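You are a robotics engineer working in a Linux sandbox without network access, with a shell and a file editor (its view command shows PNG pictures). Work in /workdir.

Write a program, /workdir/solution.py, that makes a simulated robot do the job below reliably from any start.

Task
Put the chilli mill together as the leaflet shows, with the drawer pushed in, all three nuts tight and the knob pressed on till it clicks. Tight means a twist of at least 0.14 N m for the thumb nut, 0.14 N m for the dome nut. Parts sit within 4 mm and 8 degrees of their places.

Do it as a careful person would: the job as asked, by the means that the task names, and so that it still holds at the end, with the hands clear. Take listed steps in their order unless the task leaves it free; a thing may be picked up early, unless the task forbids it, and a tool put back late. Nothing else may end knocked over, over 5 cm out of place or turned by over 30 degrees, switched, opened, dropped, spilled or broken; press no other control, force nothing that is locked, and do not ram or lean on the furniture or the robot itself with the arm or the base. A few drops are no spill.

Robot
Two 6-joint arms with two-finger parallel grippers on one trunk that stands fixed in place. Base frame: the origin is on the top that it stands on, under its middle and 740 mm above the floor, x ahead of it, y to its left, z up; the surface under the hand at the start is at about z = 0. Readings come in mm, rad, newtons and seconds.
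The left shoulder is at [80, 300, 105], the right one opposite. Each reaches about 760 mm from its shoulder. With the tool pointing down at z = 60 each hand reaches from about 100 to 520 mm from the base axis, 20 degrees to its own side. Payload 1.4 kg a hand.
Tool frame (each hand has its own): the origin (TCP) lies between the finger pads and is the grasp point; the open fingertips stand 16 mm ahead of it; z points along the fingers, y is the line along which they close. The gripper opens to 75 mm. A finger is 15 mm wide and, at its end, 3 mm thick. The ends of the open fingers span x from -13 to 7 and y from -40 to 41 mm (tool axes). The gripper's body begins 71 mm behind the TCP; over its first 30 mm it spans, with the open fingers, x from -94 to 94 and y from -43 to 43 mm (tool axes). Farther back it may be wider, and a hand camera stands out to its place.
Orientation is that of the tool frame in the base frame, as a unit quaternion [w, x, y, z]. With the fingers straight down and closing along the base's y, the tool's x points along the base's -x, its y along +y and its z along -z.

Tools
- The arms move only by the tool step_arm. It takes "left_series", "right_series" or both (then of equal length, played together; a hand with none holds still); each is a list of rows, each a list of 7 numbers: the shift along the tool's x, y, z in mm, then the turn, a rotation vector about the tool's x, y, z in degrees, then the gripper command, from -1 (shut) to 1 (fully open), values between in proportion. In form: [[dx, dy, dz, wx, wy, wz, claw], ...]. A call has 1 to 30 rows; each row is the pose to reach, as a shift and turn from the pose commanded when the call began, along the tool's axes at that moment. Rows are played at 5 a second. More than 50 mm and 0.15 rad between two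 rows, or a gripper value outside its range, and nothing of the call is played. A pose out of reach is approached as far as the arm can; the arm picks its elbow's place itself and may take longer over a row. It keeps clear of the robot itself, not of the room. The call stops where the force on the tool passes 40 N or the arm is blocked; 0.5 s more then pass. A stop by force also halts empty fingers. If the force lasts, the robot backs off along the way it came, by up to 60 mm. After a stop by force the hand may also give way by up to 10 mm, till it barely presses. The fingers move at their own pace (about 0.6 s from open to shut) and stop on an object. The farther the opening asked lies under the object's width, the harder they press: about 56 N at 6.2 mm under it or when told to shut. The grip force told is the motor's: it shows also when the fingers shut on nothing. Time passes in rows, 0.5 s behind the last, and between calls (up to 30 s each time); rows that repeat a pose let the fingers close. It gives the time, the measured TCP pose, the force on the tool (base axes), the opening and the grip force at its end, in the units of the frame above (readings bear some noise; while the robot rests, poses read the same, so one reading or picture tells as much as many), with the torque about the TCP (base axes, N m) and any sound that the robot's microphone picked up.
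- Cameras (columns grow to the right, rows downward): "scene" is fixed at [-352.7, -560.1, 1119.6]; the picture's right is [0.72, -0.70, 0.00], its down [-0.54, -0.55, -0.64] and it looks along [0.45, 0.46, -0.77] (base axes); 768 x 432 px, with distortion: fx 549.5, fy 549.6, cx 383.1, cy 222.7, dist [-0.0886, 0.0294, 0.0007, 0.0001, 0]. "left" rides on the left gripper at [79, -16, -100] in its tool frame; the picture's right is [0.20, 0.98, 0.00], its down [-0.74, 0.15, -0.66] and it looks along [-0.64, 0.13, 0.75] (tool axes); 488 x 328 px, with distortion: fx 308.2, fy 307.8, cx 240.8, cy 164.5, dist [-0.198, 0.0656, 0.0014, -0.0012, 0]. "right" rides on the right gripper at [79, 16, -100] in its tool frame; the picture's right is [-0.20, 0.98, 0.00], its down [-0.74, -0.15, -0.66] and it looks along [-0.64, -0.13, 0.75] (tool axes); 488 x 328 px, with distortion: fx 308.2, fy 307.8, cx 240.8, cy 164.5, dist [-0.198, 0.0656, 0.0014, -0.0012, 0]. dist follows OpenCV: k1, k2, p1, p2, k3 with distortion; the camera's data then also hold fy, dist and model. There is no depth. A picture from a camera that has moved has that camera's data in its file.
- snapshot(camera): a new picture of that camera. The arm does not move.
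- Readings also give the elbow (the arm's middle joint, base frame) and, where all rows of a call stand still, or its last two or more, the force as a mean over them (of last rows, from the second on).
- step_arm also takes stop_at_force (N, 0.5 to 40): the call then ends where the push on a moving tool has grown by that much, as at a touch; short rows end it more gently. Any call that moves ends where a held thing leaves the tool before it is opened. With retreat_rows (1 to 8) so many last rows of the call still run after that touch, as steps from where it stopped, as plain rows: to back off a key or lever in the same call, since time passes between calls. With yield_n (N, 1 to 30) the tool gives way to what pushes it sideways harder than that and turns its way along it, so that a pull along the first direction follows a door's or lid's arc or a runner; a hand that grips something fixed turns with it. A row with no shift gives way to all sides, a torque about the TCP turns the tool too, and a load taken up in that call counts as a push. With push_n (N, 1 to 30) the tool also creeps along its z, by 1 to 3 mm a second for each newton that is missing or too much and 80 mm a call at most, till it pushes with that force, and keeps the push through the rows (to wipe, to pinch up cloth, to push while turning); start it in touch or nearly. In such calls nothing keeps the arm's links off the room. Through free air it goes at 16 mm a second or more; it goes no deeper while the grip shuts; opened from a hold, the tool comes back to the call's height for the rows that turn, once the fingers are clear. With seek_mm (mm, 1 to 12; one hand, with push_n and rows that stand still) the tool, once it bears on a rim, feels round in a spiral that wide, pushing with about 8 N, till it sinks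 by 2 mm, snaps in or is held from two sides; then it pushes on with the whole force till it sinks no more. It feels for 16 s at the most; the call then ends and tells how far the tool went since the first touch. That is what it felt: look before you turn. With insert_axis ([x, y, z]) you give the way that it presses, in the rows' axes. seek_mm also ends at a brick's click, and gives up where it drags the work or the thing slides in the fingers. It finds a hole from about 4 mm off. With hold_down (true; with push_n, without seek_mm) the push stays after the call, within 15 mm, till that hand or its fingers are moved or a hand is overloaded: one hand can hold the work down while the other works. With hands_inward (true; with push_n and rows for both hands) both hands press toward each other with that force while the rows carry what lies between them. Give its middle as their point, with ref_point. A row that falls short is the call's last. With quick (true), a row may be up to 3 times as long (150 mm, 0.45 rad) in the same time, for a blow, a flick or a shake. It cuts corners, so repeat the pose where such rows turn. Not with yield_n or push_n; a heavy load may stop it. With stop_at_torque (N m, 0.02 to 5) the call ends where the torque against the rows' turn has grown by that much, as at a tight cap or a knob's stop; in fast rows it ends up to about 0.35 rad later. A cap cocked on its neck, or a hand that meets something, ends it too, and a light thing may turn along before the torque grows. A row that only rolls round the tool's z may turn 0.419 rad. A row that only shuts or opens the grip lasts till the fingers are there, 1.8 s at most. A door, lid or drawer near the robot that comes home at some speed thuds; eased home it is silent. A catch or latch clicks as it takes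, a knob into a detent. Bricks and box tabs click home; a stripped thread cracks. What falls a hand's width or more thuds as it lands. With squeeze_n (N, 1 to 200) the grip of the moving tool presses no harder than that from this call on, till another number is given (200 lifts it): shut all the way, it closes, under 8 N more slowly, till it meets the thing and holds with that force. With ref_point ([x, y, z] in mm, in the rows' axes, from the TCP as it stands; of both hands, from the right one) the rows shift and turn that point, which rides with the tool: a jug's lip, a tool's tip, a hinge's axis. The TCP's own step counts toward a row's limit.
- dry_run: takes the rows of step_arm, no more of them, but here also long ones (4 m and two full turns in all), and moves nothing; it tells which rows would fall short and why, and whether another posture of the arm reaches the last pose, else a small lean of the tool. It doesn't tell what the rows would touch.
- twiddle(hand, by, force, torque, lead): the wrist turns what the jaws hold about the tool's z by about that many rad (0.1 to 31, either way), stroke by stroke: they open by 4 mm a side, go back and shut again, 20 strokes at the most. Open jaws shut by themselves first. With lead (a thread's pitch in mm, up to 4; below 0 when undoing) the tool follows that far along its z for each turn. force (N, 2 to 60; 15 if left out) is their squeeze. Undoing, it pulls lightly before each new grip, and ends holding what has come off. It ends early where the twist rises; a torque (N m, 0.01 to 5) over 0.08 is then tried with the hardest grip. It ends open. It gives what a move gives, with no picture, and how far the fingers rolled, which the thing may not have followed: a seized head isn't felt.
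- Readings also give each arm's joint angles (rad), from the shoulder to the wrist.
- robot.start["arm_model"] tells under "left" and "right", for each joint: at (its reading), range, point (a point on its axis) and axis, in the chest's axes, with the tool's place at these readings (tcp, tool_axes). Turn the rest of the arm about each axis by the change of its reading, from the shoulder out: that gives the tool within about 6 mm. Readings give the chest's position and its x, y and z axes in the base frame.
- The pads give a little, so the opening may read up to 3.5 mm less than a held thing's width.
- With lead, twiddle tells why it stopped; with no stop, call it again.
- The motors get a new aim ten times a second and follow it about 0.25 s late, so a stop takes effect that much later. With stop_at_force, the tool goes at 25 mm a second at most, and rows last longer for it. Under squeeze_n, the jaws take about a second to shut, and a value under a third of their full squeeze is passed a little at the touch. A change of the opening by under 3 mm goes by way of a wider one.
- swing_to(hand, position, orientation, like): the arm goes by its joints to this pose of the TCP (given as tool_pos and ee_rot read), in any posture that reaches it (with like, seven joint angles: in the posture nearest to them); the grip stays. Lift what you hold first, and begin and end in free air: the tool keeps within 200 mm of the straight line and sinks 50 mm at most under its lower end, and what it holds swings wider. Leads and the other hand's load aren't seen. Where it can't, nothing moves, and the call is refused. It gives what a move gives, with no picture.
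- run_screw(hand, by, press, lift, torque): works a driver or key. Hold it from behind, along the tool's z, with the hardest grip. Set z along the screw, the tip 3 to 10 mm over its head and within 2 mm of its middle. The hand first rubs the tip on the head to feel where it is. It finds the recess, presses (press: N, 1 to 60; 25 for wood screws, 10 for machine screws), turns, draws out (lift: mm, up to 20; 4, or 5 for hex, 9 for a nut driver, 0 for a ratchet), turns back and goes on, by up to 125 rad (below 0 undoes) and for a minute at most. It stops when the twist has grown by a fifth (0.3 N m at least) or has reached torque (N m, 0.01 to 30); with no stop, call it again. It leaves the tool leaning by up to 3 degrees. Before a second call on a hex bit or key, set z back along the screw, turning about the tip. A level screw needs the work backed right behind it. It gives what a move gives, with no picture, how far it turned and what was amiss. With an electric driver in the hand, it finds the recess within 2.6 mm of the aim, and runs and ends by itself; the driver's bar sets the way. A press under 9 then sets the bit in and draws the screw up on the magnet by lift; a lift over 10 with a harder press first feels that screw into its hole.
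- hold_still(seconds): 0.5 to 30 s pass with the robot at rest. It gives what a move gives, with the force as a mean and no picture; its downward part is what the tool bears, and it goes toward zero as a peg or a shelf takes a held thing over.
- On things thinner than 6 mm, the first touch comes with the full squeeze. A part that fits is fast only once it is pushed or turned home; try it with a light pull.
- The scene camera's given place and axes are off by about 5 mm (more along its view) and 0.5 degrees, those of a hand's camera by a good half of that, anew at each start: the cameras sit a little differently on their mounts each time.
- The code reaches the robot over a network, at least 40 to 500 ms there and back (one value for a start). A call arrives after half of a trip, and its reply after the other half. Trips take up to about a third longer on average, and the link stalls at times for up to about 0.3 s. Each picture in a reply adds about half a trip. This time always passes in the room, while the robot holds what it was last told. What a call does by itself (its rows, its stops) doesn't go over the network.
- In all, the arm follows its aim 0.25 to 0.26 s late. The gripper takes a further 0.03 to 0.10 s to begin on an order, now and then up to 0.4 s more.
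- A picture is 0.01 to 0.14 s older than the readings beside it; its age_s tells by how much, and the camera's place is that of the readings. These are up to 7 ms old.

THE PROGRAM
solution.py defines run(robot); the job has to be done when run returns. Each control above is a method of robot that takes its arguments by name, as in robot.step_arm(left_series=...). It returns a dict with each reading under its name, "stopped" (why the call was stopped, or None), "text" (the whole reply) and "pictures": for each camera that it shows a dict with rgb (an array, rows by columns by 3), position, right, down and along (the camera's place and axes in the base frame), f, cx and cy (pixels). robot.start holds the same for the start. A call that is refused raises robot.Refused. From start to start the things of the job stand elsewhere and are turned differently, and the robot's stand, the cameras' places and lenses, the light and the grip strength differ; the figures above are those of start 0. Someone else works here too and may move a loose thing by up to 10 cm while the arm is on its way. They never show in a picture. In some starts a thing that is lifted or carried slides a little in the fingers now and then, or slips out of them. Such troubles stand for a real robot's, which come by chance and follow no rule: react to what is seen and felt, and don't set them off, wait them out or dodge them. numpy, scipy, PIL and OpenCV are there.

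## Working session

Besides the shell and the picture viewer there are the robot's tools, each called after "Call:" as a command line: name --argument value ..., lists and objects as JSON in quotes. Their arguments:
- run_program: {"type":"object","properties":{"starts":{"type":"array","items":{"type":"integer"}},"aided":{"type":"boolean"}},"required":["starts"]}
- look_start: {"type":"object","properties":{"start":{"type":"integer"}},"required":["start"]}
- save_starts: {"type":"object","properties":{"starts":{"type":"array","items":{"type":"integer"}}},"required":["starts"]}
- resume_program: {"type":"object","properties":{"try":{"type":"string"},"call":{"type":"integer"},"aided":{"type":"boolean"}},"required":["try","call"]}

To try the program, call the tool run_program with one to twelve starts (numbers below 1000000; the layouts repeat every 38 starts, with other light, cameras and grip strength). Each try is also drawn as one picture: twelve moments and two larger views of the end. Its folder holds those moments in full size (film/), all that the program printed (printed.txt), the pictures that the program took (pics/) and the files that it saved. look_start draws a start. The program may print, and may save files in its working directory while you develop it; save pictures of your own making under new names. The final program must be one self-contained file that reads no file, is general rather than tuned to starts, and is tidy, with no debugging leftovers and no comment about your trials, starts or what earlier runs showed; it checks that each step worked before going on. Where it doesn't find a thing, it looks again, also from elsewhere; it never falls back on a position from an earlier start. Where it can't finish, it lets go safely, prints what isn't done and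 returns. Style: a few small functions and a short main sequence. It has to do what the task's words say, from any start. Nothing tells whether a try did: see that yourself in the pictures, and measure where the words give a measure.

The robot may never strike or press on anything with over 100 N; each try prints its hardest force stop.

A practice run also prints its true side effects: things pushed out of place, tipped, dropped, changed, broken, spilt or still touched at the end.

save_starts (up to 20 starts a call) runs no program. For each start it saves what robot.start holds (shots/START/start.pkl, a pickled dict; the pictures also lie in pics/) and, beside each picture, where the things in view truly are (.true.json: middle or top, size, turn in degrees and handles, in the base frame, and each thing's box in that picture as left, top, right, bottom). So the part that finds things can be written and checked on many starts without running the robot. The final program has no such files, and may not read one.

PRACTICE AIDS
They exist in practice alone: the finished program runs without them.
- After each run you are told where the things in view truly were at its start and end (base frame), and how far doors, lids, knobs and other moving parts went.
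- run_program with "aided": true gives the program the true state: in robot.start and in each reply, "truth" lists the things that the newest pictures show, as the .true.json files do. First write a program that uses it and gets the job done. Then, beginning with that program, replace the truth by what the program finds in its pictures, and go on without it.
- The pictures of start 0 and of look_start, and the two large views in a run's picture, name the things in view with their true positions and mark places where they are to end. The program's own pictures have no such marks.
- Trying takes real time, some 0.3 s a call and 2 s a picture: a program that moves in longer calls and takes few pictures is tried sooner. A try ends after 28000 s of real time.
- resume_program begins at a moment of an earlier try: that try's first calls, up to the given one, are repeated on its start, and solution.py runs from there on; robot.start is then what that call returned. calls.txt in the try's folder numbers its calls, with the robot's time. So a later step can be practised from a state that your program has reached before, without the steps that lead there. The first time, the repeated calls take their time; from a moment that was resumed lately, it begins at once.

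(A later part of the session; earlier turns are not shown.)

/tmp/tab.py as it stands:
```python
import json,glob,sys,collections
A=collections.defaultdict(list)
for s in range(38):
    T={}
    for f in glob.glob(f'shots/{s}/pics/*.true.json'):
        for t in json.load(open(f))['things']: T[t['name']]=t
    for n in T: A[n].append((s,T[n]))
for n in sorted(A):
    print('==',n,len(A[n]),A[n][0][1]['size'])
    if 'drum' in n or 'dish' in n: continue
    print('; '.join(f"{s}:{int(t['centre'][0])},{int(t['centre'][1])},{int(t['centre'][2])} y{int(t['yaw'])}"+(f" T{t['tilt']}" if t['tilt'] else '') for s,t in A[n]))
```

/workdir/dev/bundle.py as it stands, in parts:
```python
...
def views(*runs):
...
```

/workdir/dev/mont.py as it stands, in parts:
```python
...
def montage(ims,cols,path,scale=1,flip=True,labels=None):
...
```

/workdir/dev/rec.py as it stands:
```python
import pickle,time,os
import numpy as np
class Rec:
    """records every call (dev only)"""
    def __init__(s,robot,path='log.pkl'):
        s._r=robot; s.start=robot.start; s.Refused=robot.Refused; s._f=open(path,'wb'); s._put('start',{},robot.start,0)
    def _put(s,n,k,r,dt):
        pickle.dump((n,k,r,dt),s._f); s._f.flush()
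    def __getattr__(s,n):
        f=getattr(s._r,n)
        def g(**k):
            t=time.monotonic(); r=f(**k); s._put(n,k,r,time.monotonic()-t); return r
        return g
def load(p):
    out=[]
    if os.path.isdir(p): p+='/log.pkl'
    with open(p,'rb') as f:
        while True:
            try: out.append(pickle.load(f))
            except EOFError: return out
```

```bash
cd /workdir; cp /tmp/case.py /tmp/parts.py /tmp/tab.py /tmp/cams.pkl dev/ ; python /tmp/tab.py | cut -c1-1100; ls runs/003_start0 runs/003_start0/pics; cat solution.py
```

```text
== brown drumette 22 [82.0, 36.0, 28.0]
== burr ring 38 [36.0, 36.0, 18.0]
0:433,8,19 y-172; 1:140,146,19 y-64; 2:476,-4,19 y-162; 3:426,21,19 y124; 4:125,119,9 y165; 5:149,-70,9 y70; 6:211,-72,19 y-168; 7:164,-52,16 y-122 T18; 8:290,-151,19 y107; 9:159,241,15 y129 T15; 10:177,215,19 y143; 11:149,147,9 y-19; 12:190,-144,19 y-144; 13:187,113,19 y144; 14:236,343,19 y48; 15:423,36,19 y-159; 16:358,223,19 y118; 17:136,56,9 y144; 18:143,-188,9 y19; 19:195,115,19 y38; 20:152,242,14 y117 T18; 21:181,192,19 y43; 22:143,71,9 y-107; 23:158,101,14 y169 T17; 24:443,285,19 y77; 25:276,-174,19 y-26; 26:137,64,9 y-57; 27:310,619,19 y90; 28:452,643,19 y-149; 29:442,235,19 y-116; 30:156,-4,14 y106 T20; 31:278,160,19 y-35; 32:477,7,19 y-23; 33:469,7,19 y-66; 34:203,352,19 y47; 35:389,374,19 y1; 36:168,-233,17 y-149 T21; 37:159,468,14 y2 T19
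== burr spindle 37 [28.0, 28.0, 122.0]
0:395,155,71 y-90; 1:345,155,71 y-90; 2:395,155,71 y-90; 3:395,155,71 y-90; 4:395,255,71 y-90; 5:395,105,71 y-90; 6:395,205,71 y-90; 7:395,155,71 y-90; 8:395,155,71 y-90; 9:395,155,71 y-90; 10:395,255,71 y-90; 11:395,155,71 y-90; 12:395,55,71 y-90; 13:395,255,71 y-90; 14:395,255,71 y-90; 15:395,155,71 y-90; 16:395,55,71 y-90; 17:395,55,71 y-90; 18:395,55,71 y-90; 19:395,155,71 y-90; 20:395,205,71 y-90; 21:395,255,71 y-90; 22:395,155,71 y-90; 23:395,255,71 y-90; 24:395,205,71 y-90; 25:395,155,71 y-90; 26:395,55,71 y-90; 28:395,655,71 y-90; 29:395,155,71 y-90; 30:395,105,71 y-90; 31:395,155,71 y-90; 32:395,155,71 y-90; 33:395,55,71 y-90; 34:395,255,71 y-90; 35:395,255,71 y-90; 36:395,55,71 y-90; 37:395,355,71 y-90
== crank knob 37 [29.0, 29.0, 36.0]
0:157,-141,18 y-127; 1:398,-78,28 y-127; 2:297,-207,28 y51; 3:402,-328,28 y-103; 4:209,-214,28 y-61; 5:163,-147,18 y65; 6:152,-82,18 y-84; 7:482,-131,28 y-141; 8:236,-367,28 y46; 9:430,-149,28 y-64; 10:284,-269,28 y143; 11:123,-219,18 y-76; 12:447,-118,28 y67; 13:460,48,28 y-130; 14:253,-205,28 y25; 15:373,-266,28 y161; 16:290,-304,28 y-165; 17:152,-250,13 y-85 T79; 18:491,-260,28 y88; 19:240,-310,28 y22; 20:248,-310,28 y51; 21:217,-175,28 y21; 23:162,-21,18 y-178; 24:178,22,28 y165; 25:122,-39,18 y167; 26:185,-92,28 y-54; 27:450,325,28 y144; 28:312,357,28 y133; 29:233,-135,28 y19; 30:283,-435,18 y-77; 31:197,-189,28 y-22; 32:163,-102,18 y111; 33:462,-107,28 y132; 34:126,-22,18 y-144; 35:75,-38,13 y-92 T79; 36:229,-227,28 y-86; 37:133,-98,18 y-46
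== dip tub 4 [52.0, 52.0, 33.0]
21:310,-600,17 y-90; 27:310,-300,17 y-90; 28:310,-200,17 y-90; 34:310,-600,17 y-90
== dome nut 36 [25.0, 25.0, 20.0]
1:415,-129,20 y8; 2:208,-303,20 y-158; 3:142,-85,10 y4; 4:125,-10,10 y-137; 5:150,-222,10 y-125; 6:268,-214,20 y-111; 7:422,-178,20 y5; 8:177,-286,20 y175; 9:130,-45,10 y29; 10:126,117,10 y-47; 11:490,-43,20 y109; 13:272,-283,14 y64 T30; 14:151,-29,10 y160; 15:336,-355,20 y-165; 16:158,-276,10 y-17; 17:207,-87,20 y61; 18:456,-338,20 y57; 19:163,-188,10 y162; 20:432,-103,20 y-59; 21:208,43,20 y-75; 22:254,-213,20 y-19; 23:220,-108,20 y-74; 24:141,-270,10 y32; 25:403,-162,20 y51; 26:322,-456,20 y-167; 27:456,239,20 y68; 28:245,357,20 y52; 29:271,-216,20 y-14; 30:224,-419,20 y140; 31:346,-416,12 y168 T122; 32:297,-251,20 y-30; 33:293,-435,20 y50; 34:289,-144,20 y-35; 35:334,-207,20 y-44; 36:193,-151,20 y-143; 37:466,154,20 y2
== hopper lid 38 [59.0, 59.0, 21.0]
0:252,163,21 y-11; 1:302,239,21 y-77; 2:433,277,21 y-7; 3:136,112,11 y91; 4:450,184,21 y-116; 5:434,-98,21 y69; 6:458,162,21 y-96; 7:182,161,21 y162; 8:462,181,21 y-112; 9:454,-19,21 y-153; 10:403,367,21 y37; 11:421,250,21 y50; 12:170,232,19 y-82 T23; 13:275,460,21 y-168; 14:317,278,21 y165; 15:163,231,17 y143 T17; 16:151,-101,15 y46 T13; 17:241,121,21 y-78; 18:169,137,19 y147 T22; 19:302,171,21 y92; 20:457,89,21 y-89; 21:343,322,21 y-11; 22:460,177,21 y-13; 23:307,277,21 y2; 24:370,302,21 y-173; 25:319,334,21 y-109; 26:246,146,21 y-96; 27:155,449,16 y149 T14; 28:307,668,21 y-166; 29:144,208,11 y178; 30:152,71,16 y-96 T13; 31:222,376,21 y-16; 32:184,160,21 y156; 33:200,68,21 y-146; 34:330,259,21 y-104; 35:170,179,19 y-95 T23; 36:405,171,21 y-150; 37:416,414,21 y-4
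== leaflet 21 [420.0, 193.0, 265.0]
0:610,92,133 y-90; 1:564,10,133 y-91; 5:615,-40,133 y-90; 8:615,10,133 y-90; 9:611,-4,133 y-90; 10:617,126,133 y-89; 11:618,-7,133 y-90; 12:620,-103,133 y-89; 14:617,86,133 y-89; 15:620,-16,133 y-90; 16:615,-91,133 y-91; 17:611,-87,133 y-89; 18:616,-93,133 y-90; 22:615,10,133 y-90; 26:615,-90,133 y-90; 28:464,-380,133 y-90; 29:615,10,133 y-90; 31:615,49,133 y-88; 32:613,24,133 y-90; 33:613,-157,133 y-90; 36:615,-107,133 y-91
== mill case 38 [180.0, 140.0, 98.0]
0:310,10,59 y-90; 1:260,10,59 y-90; 2:310,10,59 y-90; 3:310,10,59 y-90; 4:310,110,59 y-90; 5:310,-40,59 y-90; 6:310,60,59 y-90; 7:310,10,59 y-90; 8:310,10,59 y-90; 9:310,10,59 y-90; 10:310,110,59 y-90; 11:310,10,59 y-90; 12:310,-90,59 y-90; 13:310,110,59 y-90; 14:310,110,59 y-90; 15:310,10,59 y-90; 16:310,-90,59 y-90; 17:310,-90,59 y-90; 18:310,-90,59 y-90; 19:310,10,59 y-90; 20:310,60,59 y-90; 21:310,110,59 y-90; 22:310,10,59 y-90; 23:310,110,59 y-90; 24:310,60,59 y-90; 25:310,10,59 y-90; 26:310,-90,59 y-90; 27:310,410,59 y-90; 28:310,510,59 y-90; 29:310,10,59 y-90; 30:310,-40,59 y-90; 31:310,10,59 y-90; 32:310,10,59 y-90; 33:310,-90,59 y-90; 34:310,110,59 y-90; 35:310,110,59 y-90; 36:310,-90,59 y-90; 37:310,210,59 y-90
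== mill crank 38 [96.0, 23.0, 26.0]
0:299,-344,23 y-109; 1:364,-329,23 y-61; 2:294,-123,23 y18; 3:240,-268,23 y-57; 4:137,-180,13 y114; 5:130,11,13 y-143; 6:246,-301,23 y45; 7:144,-168,19 y165 T7; 8:137,127,19 y163 T7; 9:331,-171,23 y-101; 10:441,101,23 y-55; 11:218,-193,23 y-145; 12:192,-240,23 y116; 13:183,-224,23 y3; 14:126,-110,13 y56; 15:145,110,19 y-136 T8; 16:202,-375,23 y147; 17:156,-421,20 y142 T10; 18:119,24,13 y113; 19:300,-224,23 y-126; 20:153,-4,19 y47 T10; 21:149,61,13 y71; 22:458,63,23 y77; 23:325,-247,23 y-167; 24:321,-107,23 y-117; 25:172,-141,23 y44 T15; 26:439,-133,23 y-75; 27:137,130,18 y27 T7; 28:154,240,13 y92; 29:158,-1,20 y-129 T11; 30:471,-82,23 y67; 31:121,-11,13 y112; 32:141,-182,19 y-13 T7; 33:139,-134,13 y87; 34:437,84,23 y-84; 35:136,-126,13 y-136; 36:239,43,23 y3; 37:162,241,20 y119 T14
== mill drawer 37 [66.0, 119.0, 42.0]
0:288,407,28 y72 T10; 2:251,361,31 y146; 3:356,293,31 y-19; 4:210,434,31 y62; 5:420,200,31 y0; 6:224,374,31 y-101; 7:188,354,31 y-141; 8:277,405,29 y-69 T10; 9:396,268,31 y5; 10:243,469,31 y123; 11:290,188,31 y162; 12:420,198,31 y25; 13:419,390,31 y-21; 14:274,470,31 y-119; 15:352,252,31 y38; 16:255,287,31 y-6; 17:300,261,31 y28; 18:341,235,31 y-127; 19:257,358,31 y-178; 20:229,354,31 y27; 21:316,459,31 y135; 22:393,337,31 y-49; 23:218,444,31 y63; 24:288,444,31 y-49 T9; 25:129,54,26 y-92 T7; 26:280,261,31 y159; 27:352,777,31 y130; 28:167,675,30 y109 T8; 29:265,323,31 y71; 30:263,283,31 y76; 31:428,227,31 y81; 32:195,344,31 y-134; 33:354,270,31 y101; 34:261,484,31 y171; 35:297,506,29 y20 T7; 36:179,183,31 y67; 37:339,557,31 y108
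== mill hopper 38 [154.0, 59.0, 58.0]
0:467,-236,39 y-85; 1:101,-108,35 y-72 T11; 2:402,-289,39 y-103; 3:413,-183,39 y-13; 4:415,-95,39 y-56; 5:424,-325,39 y36; 6:342,-140,39 y178; 7:400,-282,39 y30; 8:357,-278,39 y171; 9:433,-300,39 y-2; 10:185,-144,39 y-142; 11:431,-209,39 y-102; 12:391,-399,39 y179; 13:368,-76,39 y-47; 14:437,-25,39 y-79; 15:442,-144,39 y74; 16:346,-233,39 y1; 17:349,-254,39 y26; 18:345,-393,39 y-178; 19:420,-253,39 y-65; 20:423,-270,39 y-28; 21:413,-202,39 y104; 22:409,-310,39 y-61; 23:461,11,39 y-85; 24:468,-45,39 y-93; 25:392,-331,39 y122; 26:372,-313,39 y-144; 27:265,124,39 y-104; 28:420,250,39 y-118; 29:448,-168,39 y93; 30:423,-366,39 y138; 31:434,-129,39 y93; 32:436,-246,39 y79; 33:281,-295,39 y23; 34:390,-88,39 y83; 35:357,-67,39 y-170; 36:344,-307,39 y-90; 37:410,56,39 y-180
== oblong dish 33 [125.0, 200.0, 12.0]
== red drumette 17 [82.0, 37.0, 28.0]
== spacer ring 37 [34.0, 34.0, 11.0]
0:467,199,16 y64; 1:69,48,6 y-85; 2:170,251,14 y-100 T32; 3:445,148,16 y170; 4:128,227,6 y56; 5:169,152,13 y-47 T30; 6:302,274,16 y115; 7:144,22,6 y-82; 8:430,66,16 y12; 9:323,246,16 y-171; 10:344,283,16 y29; 11:109,65,6 y60; 12:202,29,16 y127; 13:111,30,6 y-7; 14:105,123,6 y180; 15:298,379,16 y83; 16:276,66,16 y-171; 17:395,218,16 y-168; 18:170,-108,14 y53 T32; 19:463,93,16 y173; 20:459,190,16 y57; 22:282,383,16 y91; 23:192,40,16 y-164; 24:245,189,16 y-125; 25:455,7,16 y147; 26:480,-19,16 y15; 27:435,439,16 y-58; 28:178,571,16 y166; 29:325,139,16 y-161; 30:267,199,16 y-159; 31:167,227,12 y-115 T26; 32:320,381,16 y107; 33:194,195,16 y-126; 34:431,183,16 y167; 35:273,392,16 y-65; 36:94,23,6 y-135; 37:182,525,16 y-38
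== thumb nut 38 [25.0, 25.0, 15.0]
0:162,-82,12 y90 T90; 1:302,-379,11 y130 T57; 2:491,-154,18 y8; 3:438,-76,18 y5; 4:195,94,18 y-23; 5:260,-282,18 y-60; 6:480,-130,18 y100; 7:124,-242,8 y-88; 8:145,-119,8 y-154; 9:217,-313,18 y108; 10:469,-28,18 y-2; 11:205,-81,18 y89; 12:422,-337,18 y107; 13:140,-115,8 y-146; 14:129,202,8 y134; 15:200,-70,18 y-47; 16:479,-273,18 y-33; 17:412,-14,18 y27; 18:205,-248,18 y-32; 19:479,-104,18 y135; 20:191,70,18 y65; 21:280,-176,18 y-84; 22:156,-104,8 y87; 23:239,-246,18 y-115; 24:348,-189,18 y-127; 25:467,-197,18 y-117; 26:158,-432,8 y-32; 27:361,32,18 y-14; 28:306,154,18 y-31; 29:165,-194,10 y13 T18; 30:165,-146,10 y91 T27; 31:287,-199,18 y146; 32:179,-35,18 y91; 33:470,-203,18 y59; 34:147,-167,8 y73; 35:152,109,8 y131; 36:250,-355,18 y78; 37:165,68,10 y-34 T19
== white prep board 38 [760.0, 320.0, 10.0]
0:335,10,5 y-90; 1:285,10,5 y-90; 2:335,10,5 y-90; 3:335,10,5 y-90; 4:335,110,5 y-90; 5:335,-40,5 y-90; 6:335,60,5 y-90; 7:335,10,5 y-90; 8:335,10,5 y-90; 9:335,10,5 y-90; 10:335,110,5 y-90; 11:335,10,5 y-90; 12:335,-90,5 y-90; 13:335,110,5 y-90; 14:335,110,5 y-90; 15:335,10,5 y-90; 16:335,-90,5 y-90; 17:335,-90,5 y-90; 18:335,-90,5 y-90; 19:335,10,5 y-90; 20:335,60,5 y-90; 21:335,110,5 y-90; 22:335,10,5 y-90; 23:335,110,5 y-90; 24:335,60,5 y-90; 25:335,10,5 y-90; 26:335,-90,5 y-90; 27:335,410,5 y-90; 28:335,510,5 y-90; 29:335,10,5 y-90; 30:335,-40,5 y-90; 31:335,10,5 y-90; 32:335,10,5 y-90; 33:335,-90,5 y-90; 34:335,110,5 y-90; 35:335,110,5 y-90; 36:335,-90,5 y-90; 37:335,210,5 y-90
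== yellow drumette 25 [82.0, 37.0, 29.0]
runs/003_start0:
calls.txt
film
film.png
pics
printed.txt
solution.py

runs/003_start0/pics:
000_left.json
000_left.png
000_right.json
000_right.png
000_scene.json
000_scene.png
002_left.json
002_left.png
004_left.json
004_left.png
009_left.json
009_left.png
011_left.json
011_left.png
013_left.json
013_left.png
import os; os.environ['OPENBLAS_NUM_THREADS']='1'
import sys; sys.path.insert(0,'/workdir/dev')
from kin import *; from rec import *
np.set_printoptions(precision=1,suppress=True,linewidth=170)
LAG=np.array([4.5,15,21,30,30,46])/1000
def run(robot):
    robot=Rec(robot)
    K={s:Kin(robot.start,s) for s in('left','right')}; cmd={}; Q={s:K[s].at for s in K}
    def read(r):
        for s in K: Q[s]=K[s].ik(T(unquat(r[s+'_ee_rot']),r[s+'_tool_pos']),np.array(r[s+'_joint angles'])[J])*.5+.5*np.array(r[s+'_joint angles'])[J]
        return r
    def swing(s,G):
        q=K[s].ik(G)
        if K[s].margin(q)<0.01: print('no ik',G[:3,3]); return None
        try: r=robot.swing_to(hand=s,position=G[:3,3].tolist(),orientation=quat(G[:3,:3])); cmd[s]=G; return read(r)
        except robot.Refused as e: print('refused',G[:3,3],e)
    def step(s,Gs,claw=1):
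        rows=[]
        for G in Gs:
            D=inv(cmd[s])@G; rows.append([*D[:3,3],*np.degrees(rvec(D[:3,:3])),claw])
        cmd[s]=G
        return read(robot.step_arm(**{s+'_series':np.array(rows).tolist()}))
    for s,sg in(('left',1),('right',-1)):
        swing(s,tool([330,260*sg,120],-25*sg,5))
        for c in(1,.5,0,-.3,-.6,-1):
            r=step(s,[cmd[s]],c); robot.snapshot(camera=s)
        step(s,[cmd[s]],1); swing(s,tool([330,260*sg,200],-25*sg,25))
    swing('right',tool([380,-292,200],0,25))
    s='left'; k=K[s]; G0=tool([316,10,215],-45,32); r=swing(s,G0); qc=k.ik(G0)
    print('after swing',(Q[s]-qc)*1000,r['time'])
    r=read(robot.hold_still(seconds=.5)); out=open('out.txt','w'); lag=np.array([6,17,22,20,18,14])/1000
    for j,seq in((4,[3,3,3,-2,-2,-2,1,1,-5,5]),(3,[3,3,3,-2,-2,-2,1,1,-5,5]),(0,[1,1,1,-1,-1,-1,3,-3]),(1,[3,3,3,8,-8,-3,-3,-8]),(2,[3,3,8,-8,-3,-3])):
        for d in seq:
            q0=Q[s].copy(); qc=q0.copy(); qc[j]+=d/1000+lag[j]*np.sign(d); r=step(s,[k.fk(qc)]*2)
            print(j,d,'moved',(Q[s]-q0)*1000,file=out)
    out.close()
```

View /workdir/start0/pics/000_scene.png

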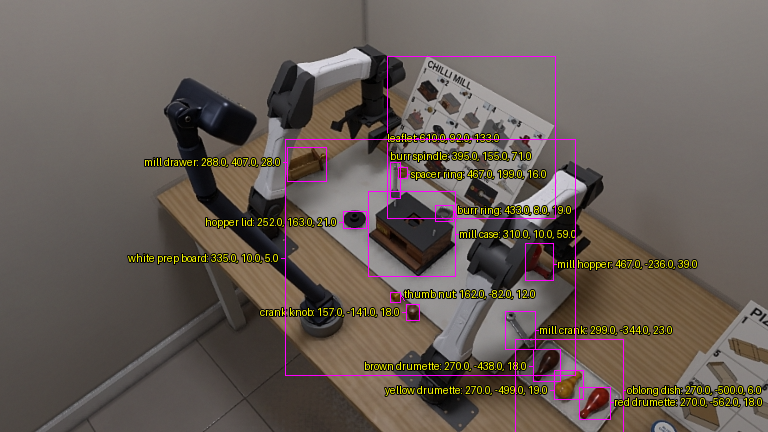

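```bash
cd /workdir; export OMP_NUM_THREADS=1 OPENBLAS_NUM_THREADS=1; python - <<'E'
import sys; sys.path.insert(0,'dev')
from bundle import *
V=views('runs/004_start3','runs/005_start3')
ids=[8,15,24,27,35,41,45,48,51,53,56,59]
montage([V[i].rgb for i in ids],3,'/tmp/a.png',labels=ids)
ims=[cv2.imread(f'runs/003_start0/pics/{n:03d}_left.png')[:,:,::-1] for n in (4,9,11,13)]
montage(ims,2,'/tmp/b.png',scale=1.6)
E
cat runs/007_start3/calls.txt | head -20; python - <<'E'
import pickle
s=pickle.load(open('/workdir/shots/3/start.pkl','rb'))
print(s.keys()); print(s['text']); print(s['arm_model']); print({k:v for k,v in s['pictures']['left'].items() if k!='rgb'})
E
```

```text
1 1.1 s swing_to
2 1.9 s step_arm
3 1.9 s snapshot
4 3.3 s step_arm
5 3.4 s snapshot
6 4.4 s step_arm
7 4.5 s snapshot
8 5.5 s step_arm
9 5.6 s snapshot
10 6.6 s step_arm
11 6.6 s snapshot
12 7.7 s step_arm
13 7.7 s snapshot
14 9.1 s step_arm
15 10.1 s swing_to
16 11.2 s swing_to
17 12.0 s step_arm
18 12.1 s snapshot
19 13.1 s step_arm
20 13.1 s snapshot
dict_keys(['stopped', 'text', 'time', 'left_tool_pos', 'left_ee_rot', 'left_contact_force', 'left_wrist_torque', 'left_width', 'left_gripper_force', 'left_joint angles', 'left_elbow', 'right_tool_pos', 'right_ee_rot', 'right_contact_force', 'right_wrist_torque', 'right_width', 'right_gripper_force', 'right_joint angles', 'right_elbow', 'chest position', 'chest axes', 'pictures', 'arm_model'])
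time: 0.0
left_tool_pos: [398.6, 291.9, 115.9]
left_ee_rot: [0.0, -0.003, 1.0, -0.01]
left_contact_force: [-0.1, 0.1, 0.4]
left_wrist_torque: [0.0, -0.01, -0.01]
left_width: 74.9
left_gripper_force: 0.1
left_joint angles: [0.012, 0.433, 0.0, 1.333, 1.375, 1.552, 0.016]
left_elbow: [190.2, 298.5, 345.3]
right_tool_pos: [398.6, -292.8, 122.4]
right_ee_rot: [-0.005, 0.003, 1.0, 0.009]
right_contact_force: [-0.7, 0.3, -0.3]
right_wrist_torque: [-0.01, 0.0, 0.01]
right_width: 75.0
right_gripper_force: 0.1
right_joint angles: [0.01, 0.445, 0.0, 1.29, 1.417, 1.553, 0.017]
right_elbow: [188.9, -299.0, 343.1]
chest position: [0.1, 0.1, 105.0]
chest axes: [[1.0, 0.0, 0.0], [0.0, 1.0, 0.0], [0.0, 0.0, 1.0]]
{'left': {'at': [0.01187, 0.43319, 0.0, 1.33273, 1.37619, 1.5509, 0.01658], 'range': [[-2.58309, 3.01942], [-1.53589, 2.05949], [0.0, 0.0], [0.03491, 3.05433], [-1.53589, 1.53589], [0.03491, 3.10669], [-2.05949, 2.05949]], 'point': [[60.0, 300.0, -40.9], [80.0, 299.7, 0.0], [80.0, 299.7, 0.0], [190.8, 298.4, 239.6], [442.8, 295.4, 251.0], [482.3, 295.0, 177.0], [442.7, 294.8, 141.7]], 'axis': [[0.0, 0.0, -1.0], [0.0118, 0.9999, 0.0], [0.0, 0.0, 0.0], [0.0118, 0.9999, 0.0], [0.0118, 0.9999, 0.0], [0.9999, -0.0118, -0.0005], [0.0007, 0.02, 0.9998]], 'slides': [False, False, False, False, False, False, False], 'tcp': [398.6, 291.9, 10.8], 'tool_axes': [[-1.0, -0.0047, 0.0008], [-0.0047, 0.9998, -0.02], [-0.0007, -0.02, -0.9998]]}, 'right': {'at': [0.01117, 0.44523, 0.0, 1.28997, 1.41703, 1.55404, 0.01693], 'range': [[-2.58309, 3.01942], [-1.53589, 2.05949], [0.0, 0.0], [0.03491, 3.05433], [-1.53589, 1.53589], [0.03491, 3.10669], [-2.05949, 2.05949]], 'point': [[60.0, -300.0, -40.9], [80.0, -299.8, 0.0], [80.0, -299.8, 0.0], [193.7, -298.5, 238.3], [445.2, -295.7, 257.4], [483.9, -295.3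, 182.9], [444.0, -295.1, 148.1]], 'axis': [[0.0, 0.0, 1.0], [-0.0111, 0.9999, 0.0], [0.0, 0.0, 0.0], [-0.0111, 0.9999, 0.0], [-0.0111, 0.9999, 0.0], [-0.9999, -0.0111, 0.0108], [-0.011, 0.0167, -0.9998]], 'slides': [False, False, False, False, False, False, False], 'tcp': [398.6, -292.7, 17.6], 'tool_axes': [[-0.9999, 0.0059, 0.0111], [0.006, 0.9998, 0.0166], [-0.011, 0.0167, -0.9998]]}}
{'position': array([319.9, 277.6, 216.8]), 'right': array([-0.2077,  0.9779, -0.0199]), 'down': array([0.739 , 0.1702, 0.6518]), 'along': array([ 0.6409,  0.1208, -0.7581]), 'f': 308.2, 'cx': 240.8, 'cy': 164.5, 'fy': 307.8, 'dist': array([-0.198 ,  0.0656,  0.0014, -0.0012,  0.    ]), 'model': 'radial', 'age_s': 0.025}
```

View /tmp/a.png

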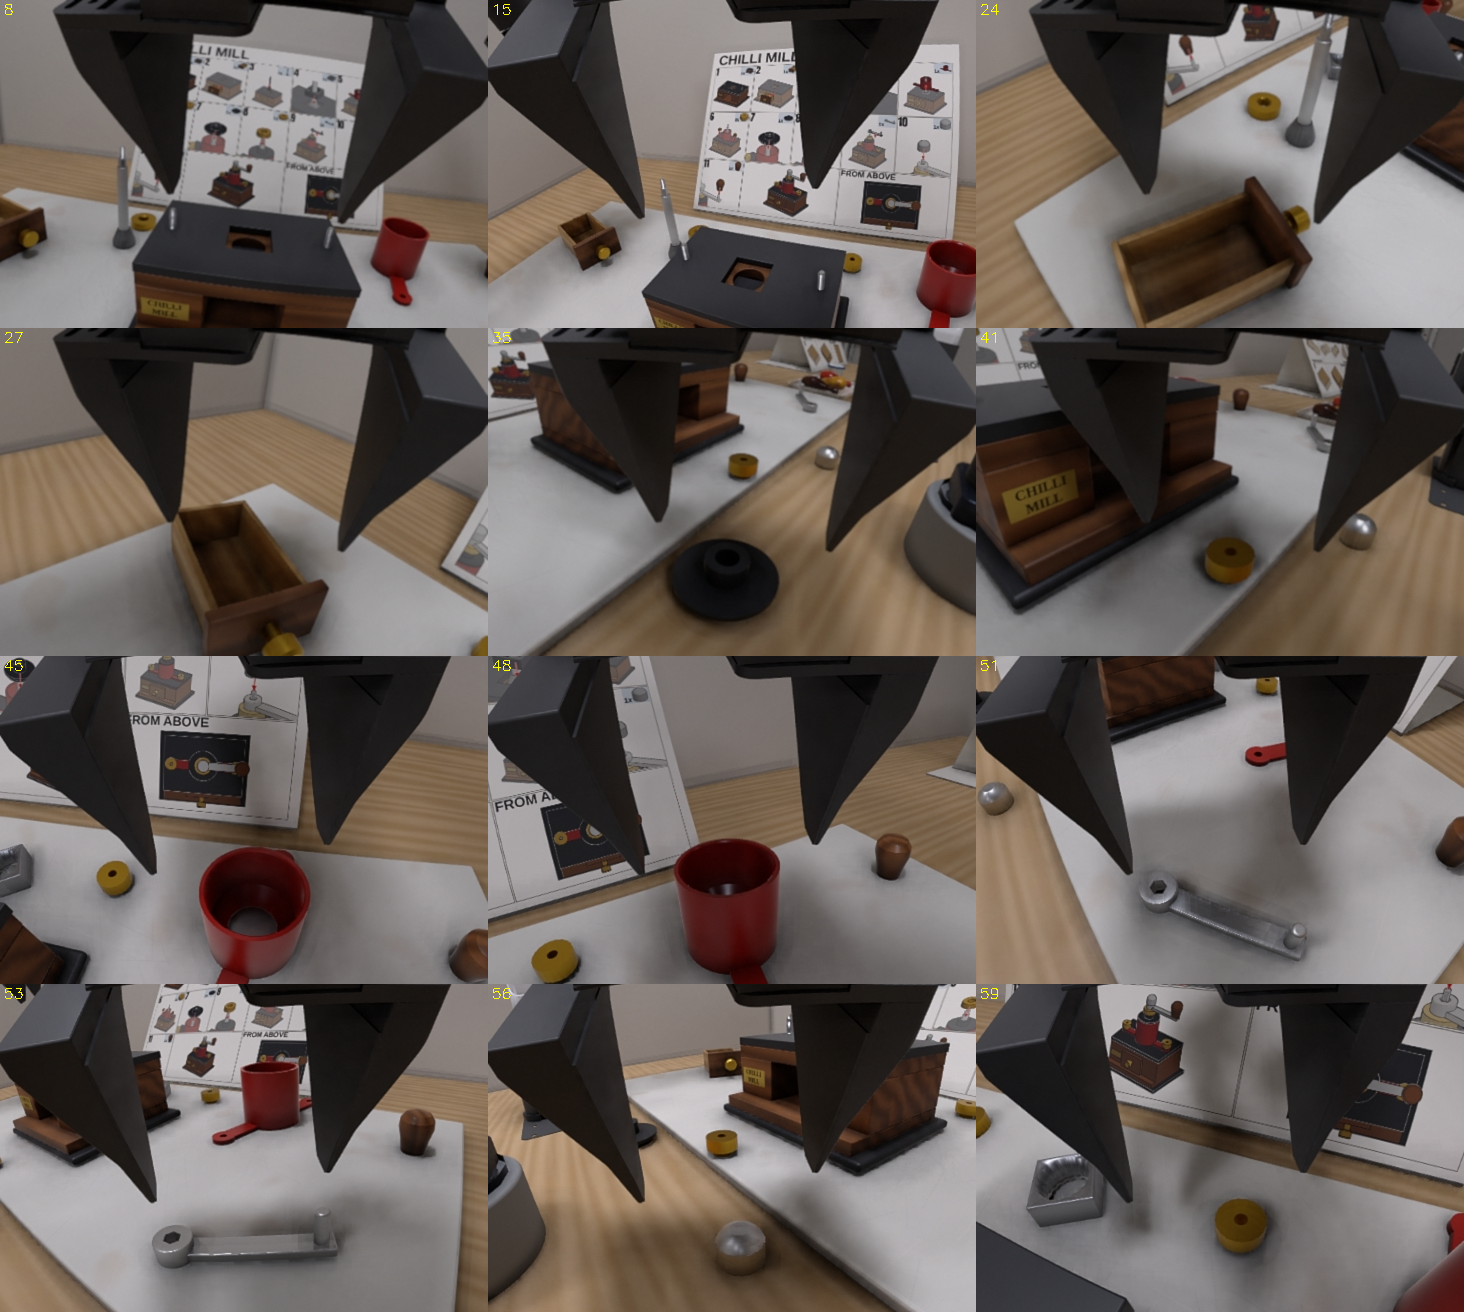

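View /tmp/b.png

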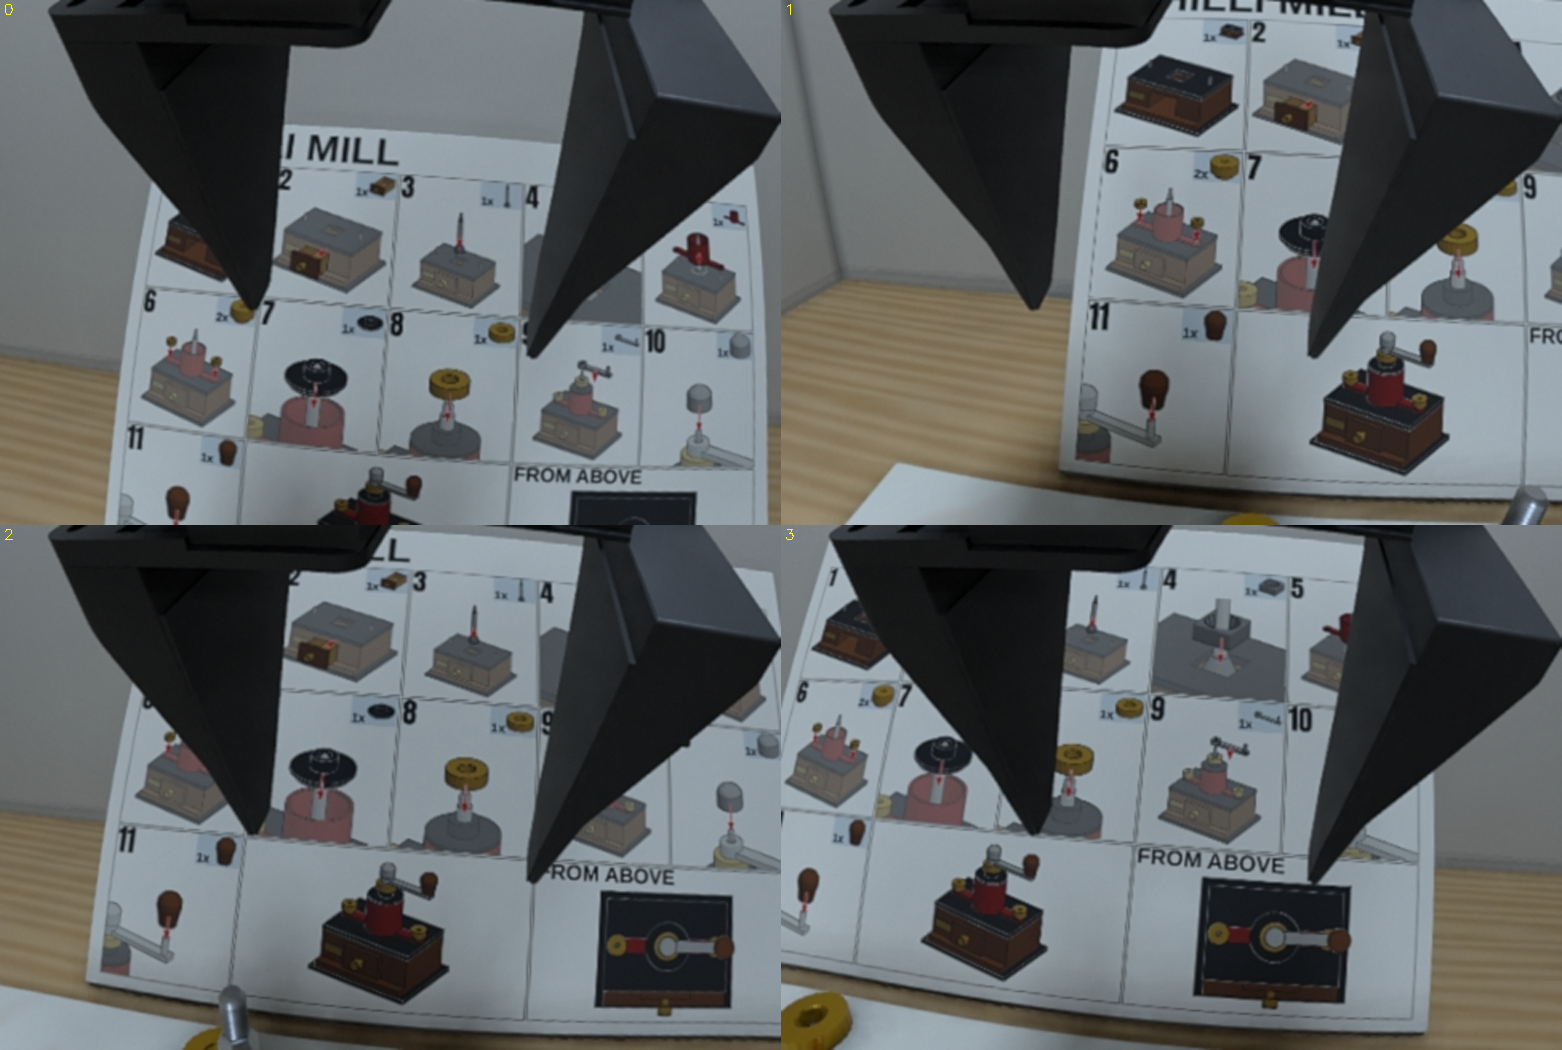

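```bash
cd /workdir; df -h . /tmp | cat; ls runs/005_start3/film; python - <<'E'
import cv2,glob,json,numpy as np
best=[]
for s in range(38):
    j=json.load(open(f'shots/{s}/pics/000_scene.json')); best.append((s,round(j['f']),np.round(j['position']).tolist()))
print(best)
f=sorted(glob.glob('runs/005_start3/film/*')); print([cv2.imread(x).shape for x in f])
E
```

```text
Filesystem      Size  Used Avail Use% Mounted on
/dev/vda        252G  1.6G   80G   2% /
/dev/vda        252G  1.6G   80G   2% /
00_0s.png
01_6s.png
02_17s.png
03_22s.png
04_33s.png
05_39s.png
06_50s.png
07_55s.png
08_66s.png
09_71s.png
10_84s.png
11_88s.png
[(0, 550, [-353.0, -560.0, 1120.0]), (1, 362, [-1.0, 87.0, 1101.0]), (2, 550, [-100.0, 5.0, 1043.0]), (3, 402, [91.0, -110.0, 1049.0]), (4, 390, [93.0, -14.0, 1086.0]), (5, 473, [83.0, 47.0, 1093.0]), (6, 550, [-213.0, 95.0, 1342.0]), (7, 440, [42.0, 381.0, 1069.0]), (8, 550, [-82.0, 350.0, 1381.0]), (9, 406, [1.0, 84.0, 1088.0]), (10, 493, [-14.0, -141.0, 1034.0]), (11, 413, [113.0, 84.0, 1048.0]), (12, 480, [28.0, 118.0, 1059.0]), (13, 499, [42.0, 239.0, 1066.0]), (14, 402, [52.0, -199.0, 1044.0]), (15, 550, [86.0, -198.0, 1065.0]), (16, 550, [-253.0, -82.0, 1346.0]), (17, 463, [-133.0, 80.0, 1043.0]), (18, 435, [83.0, -9.0, 1091.0]), (19, 550, [-175.0, 248.0, 1390.0]), (20, 406, [49.0, 240.0, 1116.0]), (21, 472, [16.0, 90.0, 1124.0]), (22, 459, [2.0, -105.0, 1115.0]), (23, 550, [-284.0, 24.0, 1343.0]), (24, 534, [-59.0, -2.0, 1033.0]), (25, 536, [-166.0, 10.0, 1070.0]), (26, 550, [-226.0, -213.0, 1381.0]), (27, 299, [-98.0, 36.0, 629.0]), (28, 550, [-304.0, 408.0, 1476.0]), (29, 386, [48.0, -34.0, 1047.0]), (30, 500, [38.0, -290.0, 1099.0]), (31, 498, [60.0, 224.0, 1095.0]), (32, 550, [-120.0, 329.0, 1386.0]), (33, 428, [77.0, 227.0, 1024.0]),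 (34, 373, [88.0, -154.0, 1068.0]), (35, 550, [-171.0, 337.0, 1409.0]), (36, 403, [87.0, 122.0, 1016.0]), (37, 440, [38.0, -100.0, 1093.0])]
[(400, 640, 3), (400, 640, 3), (400, 640, 3), (400, 640, 3), (400, 640, 3), (400, 640, 3), (400, 640, 3), (400, 640, 3), (400, 640, 3), (400, 640, 3), (400, 640, 3), (400, 640, 3)]
```

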